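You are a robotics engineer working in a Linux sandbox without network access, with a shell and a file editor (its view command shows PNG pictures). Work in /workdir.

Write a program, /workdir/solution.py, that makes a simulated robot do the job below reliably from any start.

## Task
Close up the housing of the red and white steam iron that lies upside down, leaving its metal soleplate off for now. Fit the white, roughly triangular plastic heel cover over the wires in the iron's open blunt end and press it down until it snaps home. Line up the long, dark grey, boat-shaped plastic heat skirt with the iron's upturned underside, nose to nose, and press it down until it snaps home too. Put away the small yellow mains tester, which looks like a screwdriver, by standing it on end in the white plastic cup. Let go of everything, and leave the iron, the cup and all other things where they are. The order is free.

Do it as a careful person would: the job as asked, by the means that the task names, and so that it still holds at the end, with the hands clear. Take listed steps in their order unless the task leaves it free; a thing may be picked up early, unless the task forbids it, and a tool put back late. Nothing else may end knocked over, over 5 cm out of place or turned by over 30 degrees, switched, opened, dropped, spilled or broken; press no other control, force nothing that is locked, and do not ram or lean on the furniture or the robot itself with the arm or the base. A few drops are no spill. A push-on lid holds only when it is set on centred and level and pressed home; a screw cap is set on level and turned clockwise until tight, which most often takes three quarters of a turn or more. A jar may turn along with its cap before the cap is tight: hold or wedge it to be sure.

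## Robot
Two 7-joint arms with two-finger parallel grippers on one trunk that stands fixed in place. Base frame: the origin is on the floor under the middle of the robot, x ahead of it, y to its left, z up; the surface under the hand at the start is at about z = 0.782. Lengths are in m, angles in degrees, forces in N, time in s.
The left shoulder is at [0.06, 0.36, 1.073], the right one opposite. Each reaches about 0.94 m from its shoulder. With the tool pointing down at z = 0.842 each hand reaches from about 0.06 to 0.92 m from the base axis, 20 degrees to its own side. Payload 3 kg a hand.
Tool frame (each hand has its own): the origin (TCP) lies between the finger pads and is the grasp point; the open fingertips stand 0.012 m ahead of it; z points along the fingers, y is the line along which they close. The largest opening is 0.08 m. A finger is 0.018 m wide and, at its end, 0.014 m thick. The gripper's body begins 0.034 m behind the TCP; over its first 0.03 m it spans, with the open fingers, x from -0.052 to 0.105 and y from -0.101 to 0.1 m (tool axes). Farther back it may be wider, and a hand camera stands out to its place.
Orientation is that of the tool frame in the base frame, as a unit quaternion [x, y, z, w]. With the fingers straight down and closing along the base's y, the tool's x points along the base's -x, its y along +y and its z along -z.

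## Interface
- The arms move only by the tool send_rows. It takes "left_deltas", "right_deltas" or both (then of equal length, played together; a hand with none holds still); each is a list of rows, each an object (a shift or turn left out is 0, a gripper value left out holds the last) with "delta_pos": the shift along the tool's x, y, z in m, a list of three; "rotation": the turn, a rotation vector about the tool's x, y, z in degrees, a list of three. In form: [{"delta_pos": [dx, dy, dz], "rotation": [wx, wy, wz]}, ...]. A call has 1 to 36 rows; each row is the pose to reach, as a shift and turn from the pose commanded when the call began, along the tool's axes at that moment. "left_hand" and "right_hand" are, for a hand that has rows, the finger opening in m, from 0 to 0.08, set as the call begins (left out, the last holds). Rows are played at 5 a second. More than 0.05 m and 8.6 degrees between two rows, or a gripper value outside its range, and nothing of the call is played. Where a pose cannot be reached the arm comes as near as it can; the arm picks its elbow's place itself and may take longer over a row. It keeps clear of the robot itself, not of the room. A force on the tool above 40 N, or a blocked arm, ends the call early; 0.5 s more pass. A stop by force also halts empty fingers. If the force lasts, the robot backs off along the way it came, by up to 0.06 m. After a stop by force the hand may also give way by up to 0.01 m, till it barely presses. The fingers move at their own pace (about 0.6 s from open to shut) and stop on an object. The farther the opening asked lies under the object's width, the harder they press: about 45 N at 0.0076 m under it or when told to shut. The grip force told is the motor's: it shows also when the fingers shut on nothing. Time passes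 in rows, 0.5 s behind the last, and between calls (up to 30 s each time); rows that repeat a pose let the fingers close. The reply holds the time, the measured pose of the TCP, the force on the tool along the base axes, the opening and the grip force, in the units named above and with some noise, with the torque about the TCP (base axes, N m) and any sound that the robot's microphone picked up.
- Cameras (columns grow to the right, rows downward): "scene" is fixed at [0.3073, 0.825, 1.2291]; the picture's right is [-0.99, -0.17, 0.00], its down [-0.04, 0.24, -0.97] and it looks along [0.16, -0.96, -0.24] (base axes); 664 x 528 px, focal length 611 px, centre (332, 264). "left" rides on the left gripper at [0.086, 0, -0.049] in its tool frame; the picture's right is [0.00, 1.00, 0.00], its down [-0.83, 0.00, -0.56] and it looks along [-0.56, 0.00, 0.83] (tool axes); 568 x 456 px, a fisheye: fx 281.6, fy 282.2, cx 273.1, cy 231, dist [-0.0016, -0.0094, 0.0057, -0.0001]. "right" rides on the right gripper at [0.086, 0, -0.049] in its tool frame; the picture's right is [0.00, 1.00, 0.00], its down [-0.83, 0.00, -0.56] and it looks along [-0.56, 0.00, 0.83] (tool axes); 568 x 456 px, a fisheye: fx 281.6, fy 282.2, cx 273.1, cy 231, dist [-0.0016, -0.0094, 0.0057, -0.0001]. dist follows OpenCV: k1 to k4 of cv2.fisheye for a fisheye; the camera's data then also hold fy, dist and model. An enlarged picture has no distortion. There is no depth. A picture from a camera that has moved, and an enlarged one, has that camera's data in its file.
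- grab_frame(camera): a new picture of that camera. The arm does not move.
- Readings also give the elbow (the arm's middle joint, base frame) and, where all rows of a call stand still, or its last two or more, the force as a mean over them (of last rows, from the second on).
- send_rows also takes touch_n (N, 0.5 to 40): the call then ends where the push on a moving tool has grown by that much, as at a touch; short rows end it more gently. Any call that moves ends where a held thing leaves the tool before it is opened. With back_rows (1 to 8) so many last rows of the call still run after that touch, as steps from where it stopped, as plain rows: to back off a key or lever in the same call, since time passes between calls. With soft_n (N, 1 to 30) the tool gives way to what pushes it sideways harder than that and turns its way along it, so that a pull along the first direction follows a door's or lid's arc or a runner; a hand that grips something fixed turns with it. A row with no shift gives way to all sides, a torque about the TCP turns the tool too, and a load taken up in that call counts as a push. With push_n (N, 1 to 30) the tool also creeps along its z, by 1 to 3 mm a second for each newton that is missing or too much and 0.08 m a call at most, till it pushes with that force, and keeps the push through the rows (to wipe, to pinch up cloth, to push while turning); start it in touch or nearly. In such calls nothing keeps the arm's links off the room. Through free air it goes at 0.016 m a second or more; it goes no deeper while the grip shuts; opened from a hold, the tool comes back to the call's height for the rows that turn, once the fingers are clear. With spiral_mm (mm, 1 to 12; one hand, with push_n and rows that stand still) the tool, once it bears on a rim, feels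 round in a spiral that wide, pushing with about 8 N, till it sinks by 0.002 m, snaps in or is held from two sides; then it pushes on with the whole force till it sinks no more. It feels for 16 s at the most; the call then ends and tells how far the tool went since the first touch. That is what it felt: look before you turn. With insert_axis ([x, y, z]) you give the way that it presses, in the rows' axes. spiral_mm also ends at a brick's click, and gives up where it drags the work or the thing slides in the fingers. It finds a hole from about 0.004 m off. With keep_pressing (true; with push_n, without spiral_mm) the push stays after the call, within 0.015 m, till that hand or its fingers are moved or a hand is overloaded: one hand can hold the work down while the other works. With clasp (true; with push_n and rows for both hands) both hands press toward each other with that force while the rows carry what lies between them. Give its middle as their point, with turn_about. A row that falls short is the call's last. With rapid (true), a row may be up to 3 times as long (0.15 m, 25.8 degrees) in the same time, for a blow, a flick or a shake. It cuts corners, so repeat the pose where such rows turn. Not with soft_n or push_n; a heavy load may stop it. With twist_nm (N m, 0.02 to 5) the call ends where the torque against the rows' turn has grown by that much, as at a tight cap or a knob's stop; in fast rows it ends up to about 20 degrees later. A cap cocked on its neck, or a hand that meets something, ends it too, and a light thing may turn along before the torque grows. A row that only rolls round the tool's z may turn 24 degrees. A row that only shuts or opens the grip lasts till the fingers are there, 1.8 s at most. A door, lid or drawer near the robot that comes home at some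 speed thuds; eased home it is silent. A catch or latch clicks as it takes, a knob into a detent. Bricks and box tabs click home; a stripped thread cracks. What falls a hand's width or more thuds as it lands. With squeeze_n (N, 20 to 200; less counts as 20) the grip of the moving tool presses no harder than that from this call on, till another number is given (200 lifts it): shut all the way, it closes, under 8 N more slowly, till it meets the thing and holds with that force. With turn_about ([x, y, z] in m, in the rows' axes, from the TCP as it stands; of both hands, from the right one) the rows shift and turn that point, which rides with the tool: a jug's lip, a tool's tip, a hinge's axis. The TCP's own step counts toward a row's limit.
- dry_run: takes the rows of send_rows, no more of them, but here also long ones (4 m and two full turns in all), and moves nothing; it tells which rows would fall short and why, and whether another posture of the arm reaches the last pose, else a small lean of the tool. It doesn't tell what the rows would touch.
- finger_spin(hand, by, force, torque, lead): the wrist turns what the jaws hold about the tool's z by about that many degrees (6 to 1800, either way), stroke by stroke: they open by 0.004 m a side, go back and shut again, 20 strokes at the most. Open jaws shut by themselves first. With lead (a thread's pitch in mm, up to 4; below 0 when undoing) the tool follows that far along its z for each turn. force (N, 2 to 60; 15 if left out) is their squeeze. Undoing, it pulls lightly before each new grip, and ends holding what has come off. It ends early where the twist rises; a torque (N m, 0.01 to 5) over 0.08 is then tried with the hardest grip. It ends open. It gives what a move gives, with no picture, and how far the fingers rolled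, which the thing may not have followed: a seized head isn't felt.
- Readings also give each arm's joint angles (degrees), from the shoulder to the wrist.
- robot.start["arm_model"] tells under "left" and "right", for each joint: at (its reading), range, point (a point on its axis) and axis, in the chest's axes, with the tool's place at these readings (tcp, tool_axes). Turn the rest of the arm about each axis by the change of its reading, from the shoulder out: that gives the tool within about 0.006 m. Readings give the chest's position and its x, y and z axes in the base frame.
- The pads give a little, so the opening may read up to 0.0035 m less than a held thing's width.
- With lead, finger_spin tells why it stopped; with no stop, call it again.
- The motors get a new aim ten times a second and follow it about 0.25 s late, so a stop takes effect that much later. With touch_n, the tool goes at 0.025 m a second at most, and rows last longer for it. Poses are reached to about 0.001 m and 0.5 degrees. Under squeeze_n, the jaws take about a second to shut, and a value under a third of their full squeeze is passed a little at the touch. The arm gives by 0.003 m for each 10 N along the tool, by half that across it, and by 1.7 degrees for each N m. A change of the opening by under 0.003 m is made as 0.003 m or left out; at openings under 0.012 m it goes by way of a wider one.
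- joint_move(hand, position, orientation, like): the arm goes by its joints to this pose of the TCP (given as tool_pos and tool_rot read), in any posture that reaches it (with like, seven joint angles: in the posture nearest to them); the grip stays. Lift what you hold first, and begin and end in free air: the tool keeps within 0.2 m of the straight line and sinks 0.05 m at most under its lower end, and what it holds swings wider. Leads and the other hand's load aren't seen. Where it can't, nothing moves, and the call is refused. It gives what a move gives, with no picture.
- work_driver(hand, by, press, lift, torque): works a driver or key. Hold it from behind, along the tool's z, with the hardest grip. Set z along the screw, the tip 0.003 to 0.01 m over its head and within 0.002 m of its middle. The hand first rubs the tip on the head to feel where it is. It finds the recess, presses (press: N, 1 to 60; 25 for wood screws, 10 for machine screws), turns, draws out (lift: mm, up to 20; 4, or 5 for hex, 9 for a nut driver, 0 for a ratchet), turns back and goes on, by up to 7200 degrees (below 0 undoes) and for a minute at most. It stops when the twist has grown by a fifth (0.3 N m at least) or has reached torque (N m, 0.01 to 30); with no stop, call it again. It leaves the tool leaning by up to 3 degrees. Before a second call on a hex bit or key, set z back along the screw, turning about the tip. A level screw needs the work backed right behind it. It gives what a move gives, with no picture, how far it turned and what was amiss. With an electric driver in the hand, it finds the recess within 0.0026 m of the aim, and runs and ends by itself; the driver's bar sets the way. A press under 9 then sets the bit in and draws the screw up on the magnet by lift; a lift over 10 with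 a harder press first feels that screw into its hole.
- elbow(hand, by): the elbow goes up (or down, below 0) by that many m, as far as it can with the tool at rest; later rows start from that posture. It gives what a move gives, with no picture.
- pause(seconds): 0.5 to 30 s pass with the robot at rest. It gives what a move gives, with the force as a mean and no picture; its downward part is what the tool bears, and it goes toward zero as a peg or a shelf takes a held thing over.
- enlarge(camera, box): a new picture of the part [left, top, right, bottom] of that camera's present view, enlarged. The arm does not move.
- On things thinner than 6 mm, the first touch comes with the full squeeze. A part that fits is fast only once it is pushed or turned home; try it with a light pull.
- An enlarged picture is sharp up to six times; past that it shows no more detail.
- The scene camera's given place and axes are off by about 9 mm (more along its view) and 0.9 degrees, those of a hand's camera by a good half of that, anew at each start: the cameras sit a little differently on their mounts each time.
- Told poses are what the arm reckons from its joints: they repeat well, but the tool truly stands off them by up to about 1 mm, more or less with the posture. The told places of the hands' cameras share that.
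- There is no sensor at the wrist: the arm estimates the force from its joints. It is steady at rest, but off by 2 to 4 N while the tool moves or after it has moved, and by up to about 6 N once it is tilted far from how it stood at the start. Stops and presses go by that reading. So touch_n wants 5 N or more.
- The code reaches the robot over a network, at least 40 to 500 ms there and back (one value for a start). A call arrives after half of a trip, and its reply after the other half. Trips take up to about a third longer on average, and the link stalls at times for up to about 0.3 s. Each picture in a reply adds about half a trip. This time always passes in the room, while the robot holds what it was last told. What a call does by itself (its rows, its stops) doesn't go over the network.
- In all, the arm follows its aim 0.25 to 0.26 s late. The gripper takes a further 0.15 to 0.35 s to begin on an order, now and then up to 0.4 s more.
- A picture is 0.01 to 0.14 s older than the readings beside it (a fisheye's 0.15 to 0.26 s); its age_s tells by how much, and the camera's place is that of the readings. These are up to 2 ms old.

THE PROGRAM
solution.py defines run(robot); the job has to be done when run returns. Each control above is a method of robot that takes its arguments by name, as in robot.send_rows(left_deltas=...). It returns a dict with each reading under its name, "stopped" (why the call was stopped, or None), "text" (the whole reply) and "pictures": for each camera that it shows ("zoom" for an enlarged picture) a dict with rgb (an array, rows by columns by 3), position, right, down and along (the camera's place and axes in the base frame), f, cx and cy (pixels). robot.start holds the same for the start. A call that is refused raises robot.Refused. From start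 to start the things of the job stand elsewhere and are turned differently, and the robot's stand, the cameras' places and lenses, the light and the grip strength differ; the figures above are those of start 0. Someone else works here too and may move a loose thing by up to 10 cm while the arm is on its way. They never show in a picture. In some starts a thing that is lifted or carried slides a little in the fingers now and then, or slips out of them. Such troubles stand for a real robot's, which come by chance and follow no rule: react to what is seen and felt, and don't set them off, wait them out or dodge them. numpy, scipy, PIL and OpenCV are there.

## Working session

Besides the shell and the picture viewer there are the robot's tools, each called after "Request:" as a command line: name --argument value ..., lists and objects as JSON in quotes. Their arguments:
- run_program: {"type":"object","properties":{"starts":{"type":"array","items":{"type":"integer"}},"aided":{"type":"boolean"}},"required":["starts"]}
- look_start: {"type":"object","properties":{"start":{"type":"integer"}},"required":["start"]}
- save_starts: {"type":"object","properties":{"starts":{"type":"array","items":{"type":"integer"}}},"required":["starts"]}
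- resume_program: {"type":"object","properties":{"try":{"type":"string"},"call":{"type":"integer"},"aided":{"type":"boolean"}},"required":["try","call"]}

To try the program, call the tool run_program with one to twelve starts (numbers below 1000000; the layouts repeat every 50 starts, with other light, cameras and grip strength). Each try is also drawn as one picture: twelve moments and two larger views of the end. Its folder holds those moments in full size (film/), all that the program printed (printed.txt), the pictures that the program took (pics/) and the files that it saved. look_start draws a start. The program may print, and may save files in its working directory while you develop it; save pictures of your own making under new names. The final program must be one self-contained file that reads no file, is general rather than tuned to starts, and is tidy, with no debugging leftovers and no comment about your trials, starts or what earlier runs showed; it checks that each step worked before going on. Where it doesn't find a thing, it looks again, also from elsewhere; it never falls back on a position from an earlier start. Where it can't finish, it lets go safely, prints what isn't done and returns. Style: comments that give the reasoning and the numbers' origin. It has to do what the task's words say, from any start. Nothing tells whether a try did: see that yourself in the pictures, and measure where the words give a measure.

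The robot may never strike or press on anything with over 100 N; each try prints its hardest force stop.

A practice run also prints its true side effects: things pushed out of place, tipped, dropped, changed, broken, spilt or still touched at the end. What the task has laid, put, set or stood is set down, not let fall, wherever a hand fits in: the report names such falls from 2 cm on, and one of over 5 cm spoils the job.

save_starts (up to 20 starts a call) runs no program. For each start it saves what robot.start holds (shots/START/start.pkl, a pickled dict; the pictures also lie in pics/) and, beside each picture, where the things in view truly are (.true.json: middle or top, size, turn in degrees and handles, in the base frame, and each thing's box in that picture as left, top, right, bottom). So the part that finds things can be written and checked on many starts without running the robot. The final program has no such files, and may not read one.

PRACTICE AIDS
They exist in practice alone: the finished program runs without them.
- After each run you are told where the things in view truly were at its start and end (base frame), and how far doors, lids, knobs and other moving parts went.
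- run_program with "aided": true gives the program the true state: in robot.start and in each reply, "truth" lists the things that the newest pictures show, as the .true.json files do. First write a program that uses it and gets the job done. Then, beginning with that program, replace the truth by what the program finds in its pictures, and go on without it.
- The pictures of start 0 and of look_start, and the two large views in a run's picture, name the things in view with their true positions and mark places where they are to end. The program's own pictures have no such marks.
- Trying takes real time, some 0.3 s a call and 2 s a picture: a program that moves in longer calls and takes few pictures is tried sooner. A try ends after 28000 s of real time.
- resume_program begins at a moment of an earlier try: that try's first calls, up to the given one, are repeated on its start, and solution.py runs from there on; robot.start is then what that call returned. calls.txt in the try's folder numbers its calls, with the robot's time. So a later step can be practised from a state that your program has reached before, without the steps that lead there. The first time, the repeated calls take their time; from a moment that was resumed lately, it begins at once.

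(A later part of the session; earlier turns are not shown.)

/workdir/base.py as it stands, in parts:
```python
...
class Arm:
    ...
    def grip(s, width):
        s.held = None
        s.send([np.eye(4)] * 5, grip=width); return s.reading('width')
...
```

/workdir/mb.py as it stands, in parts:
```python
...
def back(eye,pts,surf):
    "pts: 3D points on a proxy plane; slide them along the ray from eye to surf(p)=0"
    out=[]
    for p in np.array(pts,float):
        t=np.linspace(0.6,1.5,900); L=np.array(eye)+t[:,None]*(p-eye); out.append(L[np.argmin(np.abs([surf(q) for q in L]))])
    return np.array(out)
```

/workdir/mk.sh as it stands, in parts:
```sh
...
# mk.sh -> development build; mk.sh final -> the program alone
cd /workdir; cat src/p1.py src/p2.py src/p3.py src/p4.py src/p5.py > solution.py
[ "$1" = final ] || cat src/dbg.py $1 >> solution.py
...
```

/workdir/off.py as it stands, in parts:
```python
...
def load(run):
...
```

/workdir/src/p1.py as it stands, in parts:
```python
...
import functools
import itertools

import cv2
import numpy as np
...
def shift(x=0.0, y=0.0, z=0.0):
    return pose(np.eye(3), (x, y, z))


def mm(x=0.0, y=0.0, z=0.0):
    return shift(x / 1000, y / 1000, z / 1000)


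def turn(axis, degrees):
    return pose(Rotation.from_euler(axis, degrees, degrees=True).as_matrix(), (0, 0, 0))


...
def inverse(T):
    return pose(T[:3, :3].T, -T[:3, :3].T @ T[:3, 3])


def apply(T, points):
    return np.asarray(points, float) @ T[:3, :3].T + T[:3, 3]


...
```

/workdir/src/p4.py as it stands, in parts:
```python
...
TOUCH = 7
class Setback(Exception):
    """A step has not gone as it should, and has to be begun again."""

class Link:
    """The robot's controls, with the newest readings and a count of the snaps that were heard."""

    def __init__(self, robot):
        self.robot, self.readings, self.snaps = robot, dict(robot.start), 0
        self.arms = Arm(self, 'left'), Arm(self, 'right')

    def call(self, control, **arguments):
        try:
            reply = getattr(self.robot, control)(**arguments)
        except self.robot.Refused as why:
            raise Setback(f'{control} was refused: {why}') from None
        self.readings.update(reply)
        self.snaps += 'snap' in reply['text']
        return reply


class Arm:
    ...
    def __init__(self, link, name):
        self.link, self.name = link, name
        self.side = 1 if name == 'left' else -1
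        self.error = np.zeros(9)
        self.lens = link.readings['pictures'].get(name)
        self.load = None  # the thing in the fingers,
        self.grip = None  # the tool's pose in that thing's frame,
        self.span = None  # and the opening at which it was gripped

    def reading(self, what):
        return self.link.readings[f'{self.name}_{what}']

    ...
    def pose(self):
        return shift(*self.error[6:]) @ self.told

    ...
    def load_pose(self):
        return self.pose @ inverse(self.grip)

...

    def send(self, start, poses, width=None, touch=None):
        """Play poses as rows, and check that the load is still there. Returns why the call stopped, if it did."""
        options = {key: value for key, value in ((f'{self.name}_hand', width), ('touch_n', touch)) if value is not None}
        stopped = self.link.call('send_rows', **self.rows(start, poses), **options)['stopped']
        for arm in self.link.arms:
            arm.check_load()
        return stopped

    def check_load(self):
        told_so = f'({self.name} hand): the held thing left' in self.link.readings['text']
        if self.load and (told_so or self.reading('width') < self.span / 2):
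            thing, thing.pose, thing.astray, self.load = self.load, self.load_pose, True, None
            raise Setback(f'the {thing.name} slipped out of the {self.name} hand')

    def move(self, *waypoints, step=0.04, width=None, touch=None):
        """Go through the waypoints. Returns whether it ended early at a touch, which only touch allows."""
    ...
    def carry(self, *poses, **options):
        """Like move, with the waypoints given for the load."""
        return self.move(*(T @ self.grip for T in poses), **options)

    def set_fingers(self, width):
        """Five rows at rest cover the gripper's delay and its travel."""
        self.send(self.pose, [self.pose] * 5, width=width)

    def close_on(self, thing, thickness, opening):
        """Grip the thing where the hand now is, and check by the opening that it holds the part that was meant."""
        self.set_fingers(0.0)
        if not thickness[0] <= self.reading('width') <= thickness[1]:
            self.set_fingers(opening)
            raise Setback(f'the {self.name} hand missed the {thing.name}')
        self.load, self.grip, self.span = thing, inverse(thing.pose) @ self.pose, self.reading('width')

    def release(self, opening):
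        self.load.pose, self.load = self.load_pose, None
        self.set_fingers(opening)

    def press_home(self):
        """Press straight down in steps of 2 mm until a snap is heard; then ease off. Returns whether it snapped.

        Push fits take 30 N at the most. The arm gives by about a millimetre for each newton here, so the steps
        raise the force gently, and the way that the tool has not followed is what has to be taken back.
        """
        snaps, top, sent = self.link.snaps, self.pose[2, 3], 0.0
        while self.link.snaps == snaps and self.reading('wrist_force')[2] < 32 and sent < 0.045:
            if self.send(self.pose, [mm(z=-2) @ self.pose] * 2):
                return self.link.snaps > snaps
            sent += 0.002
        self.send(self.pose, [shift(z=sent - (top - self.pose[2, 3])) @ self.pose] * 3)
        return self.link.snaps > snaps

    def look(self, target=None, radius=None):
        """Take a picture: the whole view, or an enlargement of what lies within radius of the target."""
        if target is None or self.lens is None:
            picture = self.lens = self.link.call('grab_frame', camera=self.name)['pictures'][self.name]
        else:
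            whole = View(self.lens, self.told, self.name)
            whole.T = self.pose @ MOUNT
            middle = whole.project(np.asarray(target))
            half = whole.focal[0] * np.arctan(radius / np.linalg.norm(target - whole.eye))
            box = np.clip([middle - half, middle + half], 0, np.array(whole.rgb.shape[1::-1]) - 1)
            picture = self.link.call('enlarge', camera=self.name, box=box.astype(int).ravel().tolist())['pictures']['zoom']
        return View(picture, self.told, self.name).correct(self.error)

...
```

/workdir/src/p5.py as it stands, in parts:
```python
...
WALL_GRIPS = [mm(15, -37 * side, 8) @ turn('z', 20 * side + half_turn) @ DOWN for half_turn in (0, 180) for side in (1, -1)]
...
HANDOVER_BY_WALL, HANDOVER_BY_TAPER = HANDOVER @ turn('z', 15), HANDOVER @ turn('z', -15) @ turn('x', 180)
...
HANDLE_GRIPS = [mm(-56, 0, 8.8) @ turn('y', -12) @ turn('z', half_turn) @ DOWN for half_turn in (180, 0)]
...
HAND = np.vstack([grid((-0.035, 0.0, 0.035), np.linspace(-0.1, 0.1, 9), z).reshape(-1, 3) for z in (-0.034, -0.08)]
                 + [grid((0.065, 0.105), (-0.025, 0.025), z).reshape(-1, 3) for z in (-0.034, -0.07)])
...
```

```bash
cd /workdir; cat src/dbg.py; echo ------; cat src/x1.py; echo -----; cat src/x2.py; echo -----; cat of2.py; ls runs; ls runs/027*; cat runs/027*/trace.txt | cut -c1-200 | tail -60
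```

```text
# ---- development only
import pickle, time, traceback
_LOG, _TRUTH = [], {}
np.set_printoptions(suppress=True, precision=2, linewidth=200)
def _e(T, T0):
    D = inverse(T0) @ T; return np.r_[place(D) * 1000, np.degrees(rotvec(D))].round(1)
_call = Link.call
def _c(self, control, **a):
    r = _call(self, control, **a); Link.n = getattr(Link, 'n', 0) + 1; Link.me = self
    for t in r.get('truth') or []: _TRUTH[t['name']] = t
    if control == 'dry_run': _p('dry', r['text'][:200])
    elif 'heard' in r['text'] or 'short by' in r['text'] or (r['stopped'] and 'as much as was asked' not in r['stopped']):
        _p('!', [l[:170] for l in r['text'].split('\n') if 'heard' in l or 'short by' in l or 'stopped' in l])
    if hasattr(Job, 'me'): _STATE[Link.n] = _state(Job.me)
    return r
Link.call = _c
_STATE = {}
_NAMES = ('housing', 'skirt', 'cover', 'tester', 'cup')
def _state(j):
    return dict(things={n: {k: v for k, v in getattr(j, n).__dict__.items() if k in ('pose', 'astray', 'home', 'slack')} for n in _NAMES}, big=len(j.housing.model) > len(HOUSING),
                arms=[(a.error, a.grip, a.span, [n for n in _NAMES if getattr(j, n) is a.load]) for a in j.link.arms])
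_jinit = Job.__init__
def _ji(self, robot): _jinit(self, robot); Job.me = self; Link.n = 0; Link.me = self.link
Job.__init__ = _ji
def _restore(robot, st):
    j = Job(robot)
    for n, d in st['things'].items(): getattr(j, n).__dict__.update(d)
    if st['big']: j.housing.model = np.vstack([HOUSING, placed(SKIRT_SEAT, SKIRT)])
    for a, (e, g, sp, l) in zip(j.link.arms, st['arms']): a.error, a.grip, a.span, a.load = e, g, sp, getattr(j, l[0]) if l else None
    return j
def _dump():
    pickle.dump([{k: x for k, x in v.__dict__.items() if k != 'colours'} for v in _LOG], open('views.pkl', 'wb')); pickle.dump(_STATE, open('state.pkl', 'wb'))
_F = open('trace.txt', 'w')
def _p(*a): print('%3d %5.1f' % (Link.n, Link.me.readings['time']), *a, file=_F, flush=True)
_look = Arm.look
def _l(self, *a):
    v = _look(self, *a); v.n = Link.n; v.tag = traceback.extract_stack()[-2].name; v.truth = dict(_TRUTH); _LOG.append(v); return v
Arm.look = _l
def _wrap(cls, name, show):
    f = getattr(cls, name)
    def g(self, *a, **k):
        r = f(self, *a, **k); _p(name, *show(self, r, *a, **k)); return r
    setattr(cls, name, g)
def _xy(T): return None if T is None else np.r_[place(T) * 1000, np.degrees(np.arctan2(T[1, 0], T[0, 0])), T[2, 2]].round(1)
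_bf = best_fit; _SH = []
def best_fit(*a, **k):
    r = _bf(*a, **k); _SH.append(round(float(r[1]), 2)); return r
def _sh():
    s = list(_SH); _SH.clear(); return s
_wrap(Job, 'spot', lambda s, r, t, *a, **k: (t.name, r, _xy(t.pose), _sh()))
_wrap(Job, 'track', lambda s, r, t, *a: (t.name, _xy(t.pose), _sh()))
_NOM = lambda arm: min([TAB_GRIP, BAR_GRIP] + WALL_GRIPS + TAPER_GRIPS + HANDLE_GRIPS, key=lambda G: np.abs(G - arm.grip)[:3].sum() + 20 * np.abs(G - arm.grip)[:3, 3].sum())
_wrap(Job, 'see_in_hand', lambda s, r, arm, *a: (arm.name, arm.load.name, _e(inverse(arm.grip), inverse(_NOM(arm))), _sh()))
def _tr(name):
    try:
        h = _TRUTH['steam iron housing']; return (apply(inverse(shift(*h['centre']) @ turn('z', h['yaw']) @ mm(0, 6.5, 0)), _TRUTH[name]['centre']) * 1000 - ((18.7, 0.2, 74) if 'skirt' in name else (-147, 0, 2))).round(1)
    except KeyError: return ''
_wrap(Job, 'see_iron', lambda s, r, part, *a: (_e(r @ inverse(SKIRT_SEAT if part is s.skirt else COVER_SEAT) @ mm(*place(SKIRT_SEAT if part is s.skirt else COVER_SEAT) * 1000), mm(*place(SKIRT_SEAT if part is s.skirt else COVER_SEAT) * 1000)), 'true', _tr('iron ' + part.name)))
_wrap(Job, 'holds_fast', lambda s, r: (r, _sh()))
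_wrap(Job, 'tester_in_cup', lambda s, r: (r,))
_wrap(Arm, 'close_on', lambda s, r, t, *a: (s.name, t.name, s.span))
_wrap(Arm, 'press_home', lambda s, r: (r, s.reading('wrist_force')))
_wrap(Job, 'survey', lambda s, r: (s.left.error * 1000, s.right.error * 1000))
_init = Setback.__init__
def _i(self, *a): _init(self, *a); _p('SETBACK', *a)
Setback.__init__ = _i
_run = run
def run(robot):
    try: _run(robot)
    finally: _dump()
------
def run(robot):
    job = Job(robot); L = job.left; job.right.park()
    def truth():
        L.look(); t = _TRUTH['iron heel cover']; return t
    def rel(tag):
        t = truth(); print(' ', tag, (apply(inverse(L.pose), t['centre']) * 1000).round(1), t['tilt'], L.reading('width'), L.reading('grasp_force'), end=';')
    home = None
    for k in range(5):
        L.fly(shift(0.5, 0.06, 1.1) @ DOWN)
        t = truth(); job.cover.pose = shift(*t['centre'][:2], .7891) @ turn('z', t['yaw'] + 17.7)
        if home is None: home = job.cover.pose
        if t['foot_top_z'][1] > 0.8: print('tilt', t); break
        goal = job.cover.pose @ WALL_GRIPS[0]
        try:
            L.fly(shift(z=0.04) @ goal, width=0.022); L.move(goal, step=0.01, touch=7)
            L.close_on(job.cover, (0.002, 0.007), 0.022); print(k, end=''); rel('shut')
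            L.move(shift(z=0.02) @ L.pose, step=0.01); rel('2cm')
            L.carry(shift(z=0.08) @ L.load_pose, HANDOVER_BY_WALL); rel('shown')
            L.carry(shift(z=0.08) @ home, shift(z=0.02) @ home); rel('back'); job.put_down(L, home); print()
        except Setback as e:
            print('LOST', e, job.link.readings['stopped'] and job.link.readings['stopped'][:20], L.pose[2, 3].round(3)); L.load = None
-----
def state91(robot):
    j = Job(robot); j.left.error = np.array([1.6, 3.37, -0.15, 2.89, 9.06, -6.6, 0.5, 0.37, -0.18]) / 1000; j.right.error = np.array([-0.56, 3.77, -4.01, 3.21, -5.16, 8.72, 0, 0, 0]) / 1000
    j.housing.pose = mm(896.2, -13.9, 867.3) @ turn('z', 64.9); j.housing.model = np.vstack([HOUSING, placed(SKIRT_SEAT, SKIRT)])
    j.right.load, j.right.grip, j.right.span = j.cover, BAR_GRIP, 0.0144; j.cover.pose = j.right.load_pose; j.cover.home = mm(540.7, 149.4, 790) @ turn('z', -38)
    j.cup.pose = mm(385, 64, 782); j.tester.pose = mm(486, -80, 788.5) @ turn('z', 180)
    return j
def run(robot):
  try:
    print({k: list(v) for k, v in robot.start['pictures'].items()})
    j = state91(robot); right = j.right
    right.carry(j.upright(-25, 0, 50), j.upright(-23, 0, 38)); j.see_iron(j.cover, COVER, BY_BAR)
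    right.carry(j.upright(-9, 0, 28), j.upright(-8, 0, 8), step=0.01); j.see_iron(j.cover, COVER, BY_BAR)
    right.carry(j.upright(-8, 0, 8), j.upright(1, 0, 7), j.upright(1, 0, 2), step=0.002)
    j.see_iron(j.cover, COVER, BY_BAR); print('loose test', j.holds_fast()); right.carry(j.upright(1, 0, 2), step=0.002)
    send = Arm.send
    def loud(s, *a, **k):
        r = send(s, *a, **k); _p('press', s.reading('wrist_force'), s.reading('tool_pos'), s.reading('width')); return r
    Arm.send = loud
    print('snap', right.press_home()); Arm.send = send
    j.see_iron(j.cover, COVER, BY_BAR)
    print('fast test', j.holds_fast()); right.release(0.025); j.withdraw(); j.stand_tester(); j.withdraw()
  finally: _dump()
-----
for _f in ('p1','p2','p3'): exec(open('src/%s.py'%_f).read())
import os,glob,time,pickle
_s=open('off.py').read().split('\n',2)[2]
_s=_s.replace("c,r,s=calibrate(S,matches(S))","c,r=calibrate(S)").replace("np.median(abs(r)).round(3),len(r)","r")
exec(_s[:_s.index('def draw')]); exec(_s[_s.index('def err'):])
def draw(v,model,T,gain=1.3,size=500,crop=True):
    h=probe(v,placed(T,model),0.0007); im=np.clip(255*(v.rgb/255.)**(1/gain),0,255).astype(np.uint8)
    if h is None: return cv2.resize(im,(size,size))
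    uv=v.project(h[0]); lo=np.maximum(uv.min(0)-25,0).astype(int); hi=np.minimum(uv.max(0)+25,im.shape[1::-1]).astype(int)
    if not crop: lo=np.zeros(2,int); hi=np.array(im.shape[1::-1])
    k=size/max(hi-lo); im=cv2.resize(im[lo[1]:hi[1],lo[0]:hi[0]],None,fx=k,fy=k,interpolation=cv2.INTER_CUBIC)
    ok=h[3]*np.exp(-0.5*(h[2]/h[4])**2)
    for p,o in zip((uv-lo+0.5)*k-0.5,ok): cv2.circle(im,tuple((p*4).round().astype(int).tolist()),5,(0,255,0) if o>0.4 else (255,0,255),-1,cv2.LINE_AA,2)
    return im
RESTING = np.array([0.02, 0.02, 0.001, 0.002, 0.002, 0.2])
def views(run):
    out=[]
    for d in pickle.load(open(glob.glob('runs/%s*/views.pkl'%run)[0],'rb')):
        v=View.__new__(View); v.__dict__.update(d); out.append(v)
    return out
002_start1
005_start13
005_start25
005_start7
006_start25
007_start25
008_start7
009_start7
010_start7
011_start7
012_start7
013_start7
014_start7
015_start7
016_start7
017_start7
018_start7
019_start7
020_start0
021_start1
021_start18
021_start28
021_start37
021_start4
021_start45
022_start25
023_start0
024_start0
024_start1
025_start0
025_start1
026_start1
027_start1
calls.txt
film
film.png
pics
printed.txt
solution.py
state.pkl
trace.txt
views.pkl
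  3 200.4 track iron [896.4 -13.2 867.2  65.2   1. ] [0.69, 0.69]
  3 200.4 see_in_hand right heel cover [-0.3  1.1 -0.3 -0.1 -0.2  0.7] [0.54]
  3 200.4 see_iron [-22.8   0.   40.4  -0.9  -0.8   0.1] true [-22.8   0.4  40. ]
  6 204.8 track iron [896.6 -13.7 867.3  64.8   1. ] [0.73]
  6 204.8 see_in_hand right heel cover [-0.8  0.6  0.5 -0.2 -0.9  0.3] [0.48]
  6 204.8 see_iron [-7.3 -0.7  8.   1.  -0.2  0.1] true [-7.6  0.9  7. ]
  9 209.3 track iron [897.  -13.4 867.2  64.6   1. ] [0.71]
  9 209.3 see_in_hand right heel cover [-0.5  0.2  0.9  0.1 -1.2 -0.1] [0.46]
  9 209.3 see_iron [ 0.7 -1.   4.1 -0.2 -0.2 -0.1] true [-0.5 -0.2  3. ]
 15 216.7 holds_fast True [0.71, 0.73]
 17 219.6 press [2.2, -2.1, 4.7] [0.8322, -0.1447, 0.9279] 0.0144
 18 220.9 press [0.8, -2.4, 6.2] [0.8323, -0.1446, 0.9274] 0.0144
 19 222.2 press [0.2, -2.7, 8.3] [0.8323, -0.1444, 0.9269] 0.0144
 20 223.4 press [-0.6, -3.2, 10.9] [0.8323, -0.1444, 0.9265] 0.0144
 21 224.7 press [-1.0, -3.4, 12.6] [0.8324, -0.1443, 0.9261] 0.0144
 22 225.9 press [-2.3, -4.0, 15.5] [0.8324, -0.1442, 0.9256] 0.0144
 23 227.2 press [-2.8, -4.2, 17.1] [0.8325, -0.1441, 0.9256] 0.0144
 24 228.4 press [-1.9, -5.0, 20.0] [0.8329, -0.1439, 0.9254] 0.015
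 25 229.7 press [-3.1, -5.2, 22.8] [0.833, -0.1438, 0.9254] 0.015
 26 230.9 press [-1.4, -5.7, 25.4] [0.833, -0.1438, 0.9254] 0.015
 27 232.2 press [-0.4, -4.5, 27.9] [0.833, -0.1438, 0.9253] 0.015
 28 233.4 press [-1.5, -5.0, 30.9] [0.8331, -0.1438, 0.9253] 0.015
 29 234.7 ! ['heard: snap']
 29 234.7 press [-2.9, -6.6, 33.4] [0.8331, -0.1438, 0.9249] 0.0147
 30 236.1 ! ['heard: pop']
 30 236.1 press [2.9, 0.0, 1.3] [0.8324, -0.1433, 0.9248] 0.015
 30 236.1 press_home True [2.9, 0.0, 1.3]
 32 236.1 track iron [897.7 -12.9 867.4  64.3   1. ] [0.72]
 32 236.1 see_in_hand right heel cover [-0.7  0.8  0.8  0.2 -1.4  0.4] [0.46]
 32 236.1 see_iron [ 1.8  0.4  0.4  0.6 -0.9  0.1] true [-0.4  2.   0. ]
 35 240.7 ! ['heard: snap']
 38 243.4 holds_fast True [0.73, 0.72]
 39 245.7 ! ['heard: pop']
 44 257.9 dry every row is in reach
 46 262.5 track mains tester [487.  -80.7 788.5 179.6   1. ] [0.65, 0.66]
 48 264.9 track mains tester [487.6 -80.4 788.1 179.9   1. ] [0.63, 0.63]
 50 270.6 close_on right mains tester 0.012
 54 280.4 track cup [385.8  62.6 782.1   0.    1. ] [0.67, 0.67]
 54 280.4 see_in_hand right mains tester [ 0.  -0.3 -1.7  0.1  0.5  0.6] [0.47]
 60 291.8 tester_in_cup False
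 60 291.8 SETBACK the mains tester does not show in the cup
```

View /workdir/start0/pics/000_scene.png

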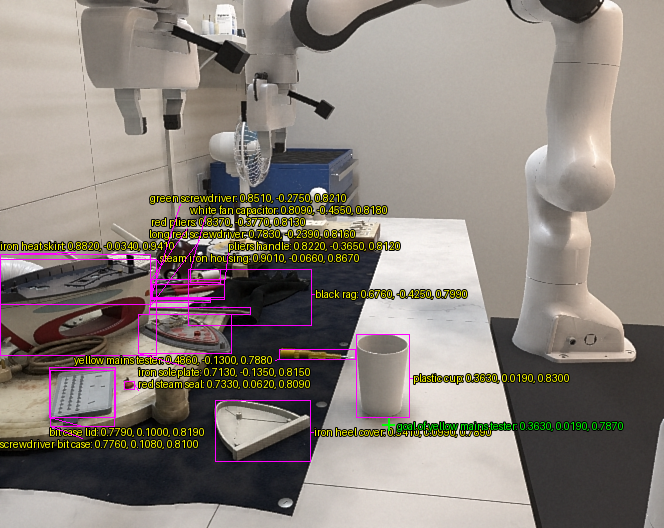

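```bash
cd /workdir; cat c1.py; cat runs/026*/trace.txt | cut -c1-170 | head -60; cat runs/027*/calls.txt | sed -n 1,5p
```

```text
SURVEY = (((0.42, 0.08, 1.15), (0.48, 0.03, 0.78), 0), ((0.45, 0.10, 1.00), (0.78, 0.06, 0.82), 0), ((0.60, None, 1.12), (0.64, 0.03, 0.80), -50),
          ((0.64, None, 1.10), (0.68, 0.03, 0.80), 90), ((0.78, 0.10, 1.20), (0.64, 0.04, 0.80), 140), ((0.80, 0.08, 1.22), (0.86, 0.05, 0.85), 140))
def down(x, y, z, yaw=0): return shift(x, y, z) @ turn('z', yaw) @ turn('y', 180)
def leaning(lean, x, y, z):
    a = np.radians(lean); return axes((0, -np.sin(a), -np.cos(a)), (-1, 0, 0), np.array([x, y, z]) / 1000)
class Job:
    def __init__(s, robot):
        s.robot, s.readings, s.log, s.truth, s.snaps = robot, {}, [], {}, 0; s.note(robot.start)
        s.L, s.R = Arm(s, 'left'), Arm(s, 'right')
    def note(s, rep):
        s.readings.update(rep); s.snaps += 'snap' in rep.get('text', '')
        for t in rep.get('truth') or []:
            o = s.truth.get(t['name'])
            if o and t['name'] in ('plastic cup', 'yellow mains tester', 'iron heel cover', 'iron heat skirt', 'steam iron housing') and not (s.R.held or s.L.held) and np.linalg.norm(np.subtract(o['centre'], t['centre'])) > 0.01: print('  MOVED', rep['time'], t['name'], o['centre'], t['centre'], o['yaw'], t['yaw'], t['tilt'])
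            s.truth[t['name']] = t
        return rep
    def at(s, name, dyaw=0, dz=0):
        t = s.truth[name]; return shift(*t['centre']) @ shift(z=dz) @ turn('z', t['yaw'] + dyaw)
    def iron(s): return s.at('steam iron housing') @ mm(0, 6.5, 0)
    def skirt(s): return s.at('iron heat skirt', dz=-0.013)
    def rel(s, name):
        t = s.truth[name]; return (apply(inverse(s.iron()), t['centre']) * 1000).round(1), t['yaw'], t['tilt']
    def park(s, arm): 
        arm.move(shift(z=0.03) @ arm.pose, down(0.55, 0.42 if arm is s.L else -0.42, 1.15, 0 if arm is s.L else 90))
    def survey(s):
        s.park(s.R)
        for arm, side in ((s.L, 1), (s.R, -1)):
            for eye, target, yaw in SURVEY:
                y = side * eye[1] if eye[1] else side * 0.08 - 0.22 * np.sin(np.radians(yaw))
                arm.move(viewpoint((eye[0], y, eye[2]), (target[0], side * target[1], target[2]), turn('z', yaw)[:3, 1])); arm.look(tag='survey')
            if arm is s.L: s.park(arm)
    def watch(s, arm, T, eye, target, radius, tag, right=None):
        eye, target = apply(T, np.array(eye) / 1000), apply(T, np.array(target) / 1000)
        arm.move(viewpoint(eye, target, np.cross(UP, target - eye) if right is None else T[:3, :3] @ right)); return arm.look(target, radius, tag)
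    def press(s, arm, limit=32):
        f0 = arm.reading('wrist_force')[2]; n0 = s.snaps; z0 = arm.pose[2, 3]; sent = 0
        for i in range(20):
            arm.send([shift(*arm.pose[:3, :3].T @ (-0.002 * UP))] * 2); sent += 0.002; f = arm.reading('wrist_force')[2]
            if s.snaps > n0 or f > limit: break
        print('press', s.snaps > n0, f, round(sent, 3), round(z0 - arm.pose[2, 3], 4))
        arm.send([shift(*arm.pose[:3, :3].T @ ((sent - (z0 - arm.pose[2, 3])) * UP))] * 3)
        return s.snaps > n0
    def do_skirt(s):
        L, R = s.L, s.R; I = s.iron(); G = leaning(35, -121, 5, 23.5); mid = apply(I, (0, 0, 0.03))
        s.watch(R, I, (-20, 40, 300), (0, 10, 70), 0.15, 'iron', (-1, 0, 0))
        s.watch(L, I, (100, 290, 90), (0, 0, 20), 0.16, 'iron')
        R.move(shift(z=0.06) @ s.skirt() @ G, grip=0.02); R.look(tag='pregrip')
        R.move(shift(z=0.025) @ s.skirt() @ G); R.look(tag='pregrip')
        R.move(s.skirt() @ G, step=0.005, touch_n=6); print('tab', R.grip(0)); R.held = 0.0012
        R.move(shift(z=0.014) @ R.pose, step=0.005); R.look(tag='lifted'); L.look(mid, 0.16, 'lifted')
        seat = s.iron() @ mm(19, 0, 61)
        R.move(shift(z=0.012) @ seat @ G, step=0.01); R.look(tag='hover'); L.look(mid, 0.16, 'hover')
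        R.move(shift(z=-0.008) @ seat @ G, step=0.002, touch_n=6); R.grip(0.015)
        R.move(shift(z=0.03) @ R.pose, step=0.01); R.look(tag='laid'); L.look(mid, 0.16, 'laid')
        P = seat @ leaning(45, -65, 20, 26)
        R.move(shift(z=0.03) @ P, grip=0.0); R.move(P, step=0.005)
        s.press(R); R.move(shift(z=0.05) @ R.pose); R.look(tag='snapped'); L.look(mid, 0.16, 'snapped')
        s.watch(R, I, (-60, 30, 260), (-40, 0, 70), 0.13, 'snapped', (-1, 0, 0))
        s.park(R)
    def cover(s):
        t = s.truth['iron heel cover']; return shift(*t['centre']) @ turn('z', t['yaw'] + 17.7) @ turn('y', -90)
    def do_cover(s):
        L, R = s.L, s.R; a = np.radians(20); GA = axes((-1, 0, 0), (0, np.cos(a), np.sin(a)), (0.008, -0.037, -0.015)); GB = leaning(35, 0, 4, 64)
        L.move(shift(z=0.06) @ L.pose, shift(z=0.2) @ s.cover() @ GA); L.look(s.cover()[:3, 3], 0.13, 'cover')
        L.move(shift(z=0.05) @ s.cover() @ GA, grip=0.022); L.look(tag='cover')
        L.move(s.cover() @ GA, step=0.01, touch_n=6); print('wall', L.grip(0)); L.held = 0.0012
        L.move(shift(z=0.02) @ L.pose); L.look(tag='inleft')
        C = shift(0.56, 0.04, 0.94) @ turn('z', 75) @ turn('y', 70) @ turn('y', -90) @ turn('x', 15)
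        L.move(shift(z=0.08) @ L.pose, C @ GA); L.look(tag='present')
        R.move(C @ GB @ shift(z=-0.08), grip=0.04); R.look(tag='present')
        R.move(C @ GB, step=0.01, touch_n=6); print('bar', R.grip(0)); R.held = 0.01
        L.grip(0.022); L.move(L.pose @ shift(z=-0.12), step=0.02); L.look(C[:3, 3], 0.09, 'handed'); R.look(tag='handed')
        I = s.iron(); s.park(L)
        at = lambda *v: I @ mm(*v) @ GB
        R.move(shift(z=0.05) @ R.pose, at(-180, 200, 80), at(-172, 0, 80), at(-170, 0, 40)); R.look(tag='behind')
        s.watch(L, I, (-60, 350, 100), (-80, 0, 20), 0.14, 'behind')
        c = s.rel('iron heel cover'); off = np.array([-170, 0, 40]) - c[0]
        R.move(at(*off + [-156, 0, 30]), at(*off + [-155, 0, 10]), step=0.01); R.look(tag='near'); L.look(apply(I, (-0.08, 0, 0.02)), 0.14, 'near')
        c = s.rel('iron heel cover'); off += np.array([-155, 0, 10]) - c[0]
        R.move(at(*off + [-145.5, 0, 9]), step=0.002); R.move(at(*off + [-145.5, 0, 4]), step=0.002)
        s.press(R); R.grip(0.025); R.move(R.pose @ shift(z=-0.04), step=0.01); R.look(tag='closed'); L.look(apply(I, (-0.08, 0, 0.02)), 0.14, 'closed'); print(s.rel('iron heel cover'))
        R.move(shift(z=0.08) @ R.pose); s.park(L)
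    def do_tester(s):
        R = s.R
        tester = lambda: s.at('yellow mains tester', dyaw=-90)      # x toward the blade
        a = np.radians(30); G = axes((np.sin(a), 0, -np.cos(a)), (0, -1, 0), (-0.057, 0, 0.0102))
        R.move(down(0.6, -0.25, 1.1, 60), shift(z=0.2) @ tester() @ G, grip=0.03); R.look(tester()[:3, 3], 0.13, 'tester')
        R.move(shift(z=0.06) @ tester() @ G); R.look(tag='tester')
        R.move(tester() @ G, step=0.01, touch_n=6); print('handle', R.grip(0), R.pose[2, 3]); R.held = 0.005
        R.move(shift(z=0.03) @ R.pose); R.look(tag='testerheld'); R.move(shift(z=0.17) @ R.pose)
        cup = lambda: shift(*s.truth['plastic cup']['centre'][:2], 0.785)
        s.watch(s.L, cup(), (40, 280, 230), (0, 0, 130), 0.15, 'cup')
        stand = lambda z, lean=0: cup() @ turn('z', -30) @ shift(z=z) @ turn('x', lean) @ turn('y', 90) @ shift(x=-0.066) @ G
        R.move(shift(z=0.05) @ stand(0.12) @ turn('y', 0), stand(0.12)); R.look(tag='overcup')
        s.L.look(apply(cup(), (0, 0, 0.14)), 0.15, 'overcup')
        R.move(stand(0.02), stand(0.012, 10), step=0.02); R.look(tag='incup')
        R.move(stand(-0.01, 10), step=0.002, touch_n=5); print('tip', R.pose[2, 3] - stand(0, 10)[2, 3], R.reading('wrist_force'), s.truth['yellow mains tester']['foot_top_z'])
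        R.grip(0.04); R.move(R.pose @ shift(z=-0.06), step=0.01); R.move(shift(z=0.1) @ R.pose); s.L.look(apply(cup(), (0, 0, 0.08)), 0.13, 'stood'); R.look(tag='stood')
        print(s.truth['yellow mains tester']['tilt'])
def run(robot):
    np.set_printoptions(suppress=True); job = Job(robot)
    try:
        job.survey(); job.do_skirt(); job.do_cover(); job.do_tester()
    except Setback as e: print('SETBACK', job.readings['time'], e)
    pickle.dump(job.log, open('log.pkl', 'wb'))
 26  50.6 survey [ 1.6   3.37 -0.15  2.89  9.06 -6.6   0.5   0.37 -0.18] [-0.56  3.77 -4.01  3.21 -5.16  8.72  0.    0.    0.  ]
 26  50.6 spot iron True [895.  -13.8 866.8  65.7   1. ] [0.24, 0.81]
 26  50.6 spot heat skirt True [882.3  16.2 928.2  57.1   1. ] [0.16, 0.65]
 27  50.6 dry every row is in reach
 29  82.2 track heat skirt [882.   15.7 928.2  57.    1. ] [0.72]
 31  84.6 track heat skirt [881.7  15.5 928.   57.    1. ] [0.67, 0.67]
 33  90.3 close_on right heat skirt 0.0027
 38  98.3 track iron [895.5 -14.2 866.7  65.7   1. ] [0.78]
 38  98.3 see_in_hand right heat skirt [-0.6  1.1 -1.   0.5  0.4 -0.1] [0.69]
 38  98.3 see_iron [-0.8 -0.2 11.4 -0.1  0.3 -0.2] true [-0.1 -1.7 11. ]
 41 102.0 track iron [896.  -14.5 867.2  65.4   1. ] [0.8]
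 41 102.0 see_in_hand right heat skirt [-0.9  0.5 -2.2  1.   1.2 -0.3] [0.64]
 41 102.0 see_iron [-0.5  1.2  2.1  0.4  0.8  0.4] true [ 0.4 -0.4  3. ]
 44 105.5 track iron [896.3 -14.2 867.2  65.3   1. ] [0.81]
 44 105.5 see_in_hand right heat skirt [-0.6  0.8 -2.7 -0.8  1.3 -0.1] [0.61]
 44 105.5 see_iron [ 0.  -0.5  4.7 -1.6 -0.2  0. ] true [ 0.3 -2.6  6. ]
 47 109.1 track iron [896.4 -14.2 867.2  65.2   1. ] [0.81]
 47 109.1 see_in_hand right heat skirt [-0.6  0.7 -2.6 -1.3  1.  -0.2] [0.61]
 47 109.1 see_iron [-0.4  0.2  2.4 -0.1  0.6  0. ] true [ 1.2 -2.2  4. ]
 52 116.9 track iron [897.3 -13.9 867.6  64.4   1. ] [0.8]
 52 116.9 track heat skirt [903.1   3.9 930.   65.2   1. ] [0.63, 0.65]
 52 116.9 see_iron [-0.6  2.1  0.3  0.1 -0.4  0.9] true [ 0.3 -0.1  1. ]
 65 136.2 ! ['heard: snap']
 66 137.6 press_home True [0.7, -0.4, -0.6]
 70 150.2 spot heel cover True [541.5 148.2 791.2 -38.    1. ] [0.61, 0.72]
 71 150.2 dry every row is in reach
 73 157.2 track heel cover [540.7 148.8 791.1 -37.9   1. ] [0.98, 0.88]
 75 159.6 track heel cover [540.7 149.4 790.1 -37.9   1. ] [0.9, 0.85]
 77 165.3 close_on left heel cover 0.0039
 81 175.6 see_in_hand left heel cover [ 2.  -0.1 -1.5  0.5 -0.4 -0.5] [0.71]
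 83 182.4 close_on right heel cover 0.0144
 87 186.9 see_in_hand right heel cover [-0.2  1.1 -0.2  0.1 -0.3  0.6] [0.72]
 91 197.8 track iron [894.2 -12.5 867.9  66.5   1. ] [0.83]
 91 197.8 see_in_hand right heel cover [-0.2  0.5 -0.3  0.1 -0.2  0. ] [0.77]
 91 197.8 see_iron [-23.5 204.9  57.7   0.    0.   -2.4] true [-30.3 201.   57. ]
 94 201.8 track iron [896.6 -13.4 867.   64.9   1. ] [0.74]
 94 201.8 see_in_hand right heel cover [-0.2  0.6 -0.5 -0.2 -0.2  0.4] [0.53]
 94 201.8 see_iron [-24.   -4.1  39.6   0.    0.    2.3] true [-22.9  -4.1  39. ]
 97 205.4 track iron [896.2 -13.9 867.3  64.9   1. ] [0.74]
 97 205.4 see_in_hand right heel cover [-0.8 -1.7 -0.2 -0.1 -0.2  0.8] [0.48]
 97 205.4 see_iron [-7.5 -3.5  7.6  0.8  0.2 -0.3] true [-7.2 -0.1  7. ]
111 227.0 press_home False [0.4, -1.9, 4.5]
111 227.0 SETBACK the heel cover did not snap home
114 238.4 ! ['right hand out of reach, approached as far as the arm can: row 22 (row 22: the arm is stretched; short by 0.021 m and 7.0 degrees)']
114 238.4 SETBACK the right arm fell short of its goal
1 3.1 s send_rows
2 6.2 s send_rows
3 6.5 s grab_frame
4 9.3 s send_rows
5 9.7 s grab_frame
```

View /workdir/start0/pics/000_right.png

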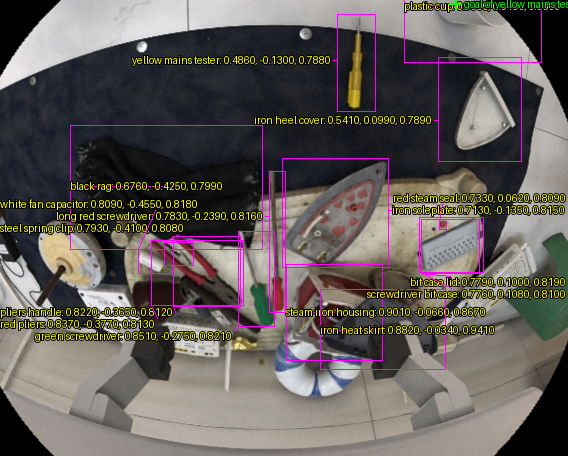

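```bash
cd /workdir; cat > t.py <<'E'
for f in ('p1','p2','p3','p4','p5'): exec(open('src/%s.py'%f).read())
import json,glob
np.set_printoptions(suppress=True,precision=3,linewidth=200)
rows=[]
for s in range(50):
    tr={}
    for f in glob.glob('shots/%d/**/*.true.json'%s,recursive=True):
        d=json.load(open(f)); d=d if isinstance(d,list) else d.get('things',d)
        for t in d: tr[t['name']]=t
    if 'plastic cup' not in tr: print(s,'nocup'); continue
    cup=np.array(tr['plastic cup']['centre']); te=tr['yellow mains tester']; co=tr['iron heel cover']
    T=shift(*te['centre'])@turn('z',te['yaw']-90); C=shift(*co['centre'])@turn('z',co['yaw']+17.7)
    def gap(tool):
        p=apply(tool,HAND); p=p[p[:,2]<.782+.11]; return np.hypot(*(p[:,:2]-cup[:2]).T).min()-.037
    rows.append((s,*cup[:2],*te['centre'][:2],*co['centre'][:2],gap(T@HANDLE_GRIPS[0]),gap(C@WALL_GRIPS[0]),gap(HANDOVER_BY_WALL@WALL_GRIPS[0]) if (apply(HANDOVER_BY_WALL@WALL_GRIPS[0],HAND)[:,2]<.892).any() else 9))
r=np.array(rows); print(r[:,1:].min(0),r[:,1:].max(0)); print(r[np.argsort(r[:,7:9].min(1))[:8]])
print((apply(HANDOVER_BY_WALL@WALL_GRIPS[0],HAND)).min(0))
E
python t.py
```

```text
[ 0.272 -0.159  0.486 -0.18   0.541  0.049  0.047  0.022  0.142] [ 0.428  0.078  0.536 -0.08   0.591  0.149  0.149  0.166  0.321]
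[[23.     0.381  0.078  0.486 -0.08   0.541  0.149  0.109  0.022  0.169]
 [29.     0.381  0.068  0.486 -0.08   0.541  0.149  0.102  0.029  0.17 ]
 [ 1.     0.385  0.064  0.486 -0.08   0.541  0.149  0.097  0.03   0.166]
 [33.     0.369 -0.029  0.486 -0.18   0.541  0.049  0.111  0.035  0.212]
 [13.     0.393 -0.035  0.486 -0.13   0.541  0.099  0.051  0.036  0.195]
 [36.     0.428  0.008  0.536 -0.13   0.591  0.099  0.095  0.039  0.142]
 [ 0.     0.363  0.019  0.486 -0.13   0.541  0.099  0.112  0.041  0.198]
 [11.     0.355  0.029  0.486 -0.13   0.541  0.099  0.125  0.042  0.203]]
[0.502 0.033 0.831]
```

```bash
cd /workdir; mkdir -p old/src_027; cp src/*.py old/src_027/
python - <<'E'
s=open('src/p4.py').read()
s=s.replace('''    """The robot's controls, with the newest readings and a count of the snaps that were heard."""''','''    """The robot's controls, with the newest readings and a count of the snaps heard, less the pops that undid them."""''')
s=s.replace('''        self.snaps += 'snap' in reply['text']
''','''        self.snaps += reply['text'].count('snap') - reply['text'].count('pop')
''')
s=s.replace('''class Link:''','''class Grip(NamedTuple):
    """A way to hold a thing."""
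    pose: np.ndarray   # of the tool, in the thing's frame
    opening: float     # of the fingers before and after
    thickness: tuple   # the least and the most that they may read when shut
    slack: np.ndarray  # how the thing can shift and turn in them, as refine takes it


class Link:''')
s=s.replace('''        self.load = None  # the thing in the fingers,
        self.grip = None  # the tool's pose in that thing's frame,
        self.span = None  # and the opening at which it was gripped
''','''        self.load = None  # the thing in the fingers,
        self.grip = None  # the way it was taken,
        self.hold = None  # and the tool's pose in its frame as last measured
''')
s=s.replace("return self.pose @ inverse(self.grip)","return self.pose @ inverse(self.hold)")
s=s.replace('''    def send(self, start, poses, width=None, touch=None):
        """Play poses as rows, and check that the load is still there. Returns why the call stopped, if it did."""
        options = {key: value for key, value in ((f'{self.name}_hand', width), ('touch_n', touch)) if value is not None}
        stopped = self.link.call('send_rows', **self.rows(start, poses), **options)['stopped']
''','''    def send(self, start, poses, width=None, touch=None):
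        """Play poses as rows, and check that the load is still there. Returns why the call stopped, if it did."""
        options = {key: value for key, value in ((f'{self.name}_hand', width), ('touch_n', touch)) if value is not None}
        stopped = self.link.call('send_rows', **self.rows(start, poses), **options)['stopped']
''')
s=s.replace("self.reading('width') < self.span / 2","self.reading('width') < self.grip.thickness[0]")
s=s.replace("return self.move(*(T @ self.grip for T in poses), **options)","return self.move(*(T @ self.hold for T in poses), **options)")
a=s.index("    def set_fingers"); b=s.index("    def look(")
s=s[:a]+'''    def set_fingers(self, width):
        """Five rows at rest cover the gripper's delay and its travel."""
        self.link.call('send_rows', **self.rows(self.pose, [self.pose] * 5), **{f'{self.name}_hand': width})

    def close_on(self, thing, grip):
        """Grip the thing where the hand now is, and check by the opening that it holds the part that was meant."""
        self.set_fingers(0.0)
        if not grip.thickness[0] <= self.reading('width') <= grip.thickness[1]:
            self.set_fingers(grip.opening)
            raise Setback(f'the {self.name} hand missed the {thing.name}')
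        self.load, self.grip, self.hold = thing, grip, inverse(thing.pose) @ self.pose

    def release(self, distance):
        """Let go, and back out along the fingers."""
        self.load.pose, self.load = self.load_pose, None
        self.set_fingers(self.grip.opening)
        self.move(self.pose @ shift(z=-distance), step=0.015)

    def set_down(self, depth):
        """Lower the load by up to depth until it touches, and let go."""
        self.move(shift(z=-depth) @ self.pose, step=0.005, touch=TOUCH)
        self.release(0.04)

    def press_home(self):
        """Press straight down in steps of 2 mm until a snap is heard; then ease off. Returns whether it snapped.

        Push fits take 30 N at the most, and these are home within 3 mm. The arm gives by about a millimetre for each
        newton here, so the steps raise the force gently, and what the tool has not followed has to be taken back.
        """
        snaps, top, sent = self.link.snaps, self.pose[2, 3], 0.0
        while (self.link.snaps == snaps and self.reading('wrist_force')[2] < 33 and sent < 0.05
               and top - self.pose[2, 3] < 0.012):
            if self.send(self.pose, [mm(z=-2) @ self.pose] * 2):
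                return self.link.snaps > snaps
            sent += 0.002
        self.send(self.pose, [shift(z=sent - (top - self.pose[2, 3])) @ self.pose] * 3)
        return self.link.snaps > snaps

'''+s[b:]
open('src/p4.py','w').write(s)
s=open('src/p1.py').read()
s=s.replace("import itertools\n","import itertools\nfrom typing import NamedTuple\n")
open('src/p1.py','w').write(s)
E
grep -h -o "heard[^']*" runs/*/printed.txt runs/*/trace.txt | sort | uniq -c; grep -h "stopped" runs/*/trace.txt | cut -c1-220 | head; grep -n "press_home\|^press" runs/02[0-3]*/printed.txt runs/02[0-3]*/trace.txt 2>/dev/null | cut -c1-100 | head -30
```

```text
      2 heard: pop
      5 heard: snap
148 340.7 ! ['stopped in row 4 (left hand): the held thing left the tool; the commanded pose is now the measured one']
165 370.8 ! ['stopped in row 26 (left hand): the held thing left the tool; the commanded pose is now the measured one']
182 404.6 ! ['stopped in row 5 (left hand): the held thing left the tool; the commanded pose is now the measured one']
199 433.3 ! ['stopped in row 5 (left hand): the held thing left the tool; the commanded pose is now the measured one']
 26  48.1 ! ['stopped in row 4 (left hand): the held thing left the tool; the commanded pose is now the measured one']
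 37  68.8 ! ['stopped in row 6 (left hand): the held thing left the tool; the commanded pose is now the measured one']
 62 123.3 ! ['stopped in row 30 (left hand): the held thing left the tool; the commanded pose is now the measured one']
runs/020_start0/printed.txt:5:press True -0.5 18.6 0.020000000000000004 0.0052
runs/020_start0/printed.txt:13:press True -0.1 15.4 0.012 0.0012
runs/021_start1/printed.txt:3:press True 20.3 0.022 0.0061
runs/021_start1/printed.txt:6:press True 26.2 0.02 0.0025
runs/021_start18/printed.txt:3:press True 21.5 0.022 0.0055
runs/021_start18/printed.txt:6:press True 19.4 0.016 0.0019
runs/021_start28/printed.txt:3:press False 34.1 0.032 0.0078
runs/021_start28/printed.txt:6:press True 19.6 0.014 0.0021
runs/021_start37/printed.txt:3:press True 23.7 0.02 0.004
runs/021_start37/printed.txt:6:press True 19.9 0.016 0.0023
runs/021_start4/printed.txt:3:press False 36.2 0.034 0.0085
runs/021_start45/printed.txt:3:press True 21.3 0.022 0.0056
runs/022_start25/printed.txt:5:press True 21.2 0.02 0.0063
runs/022_start25/printed.txt:11:press True 21.3 0.016 0.0027
```

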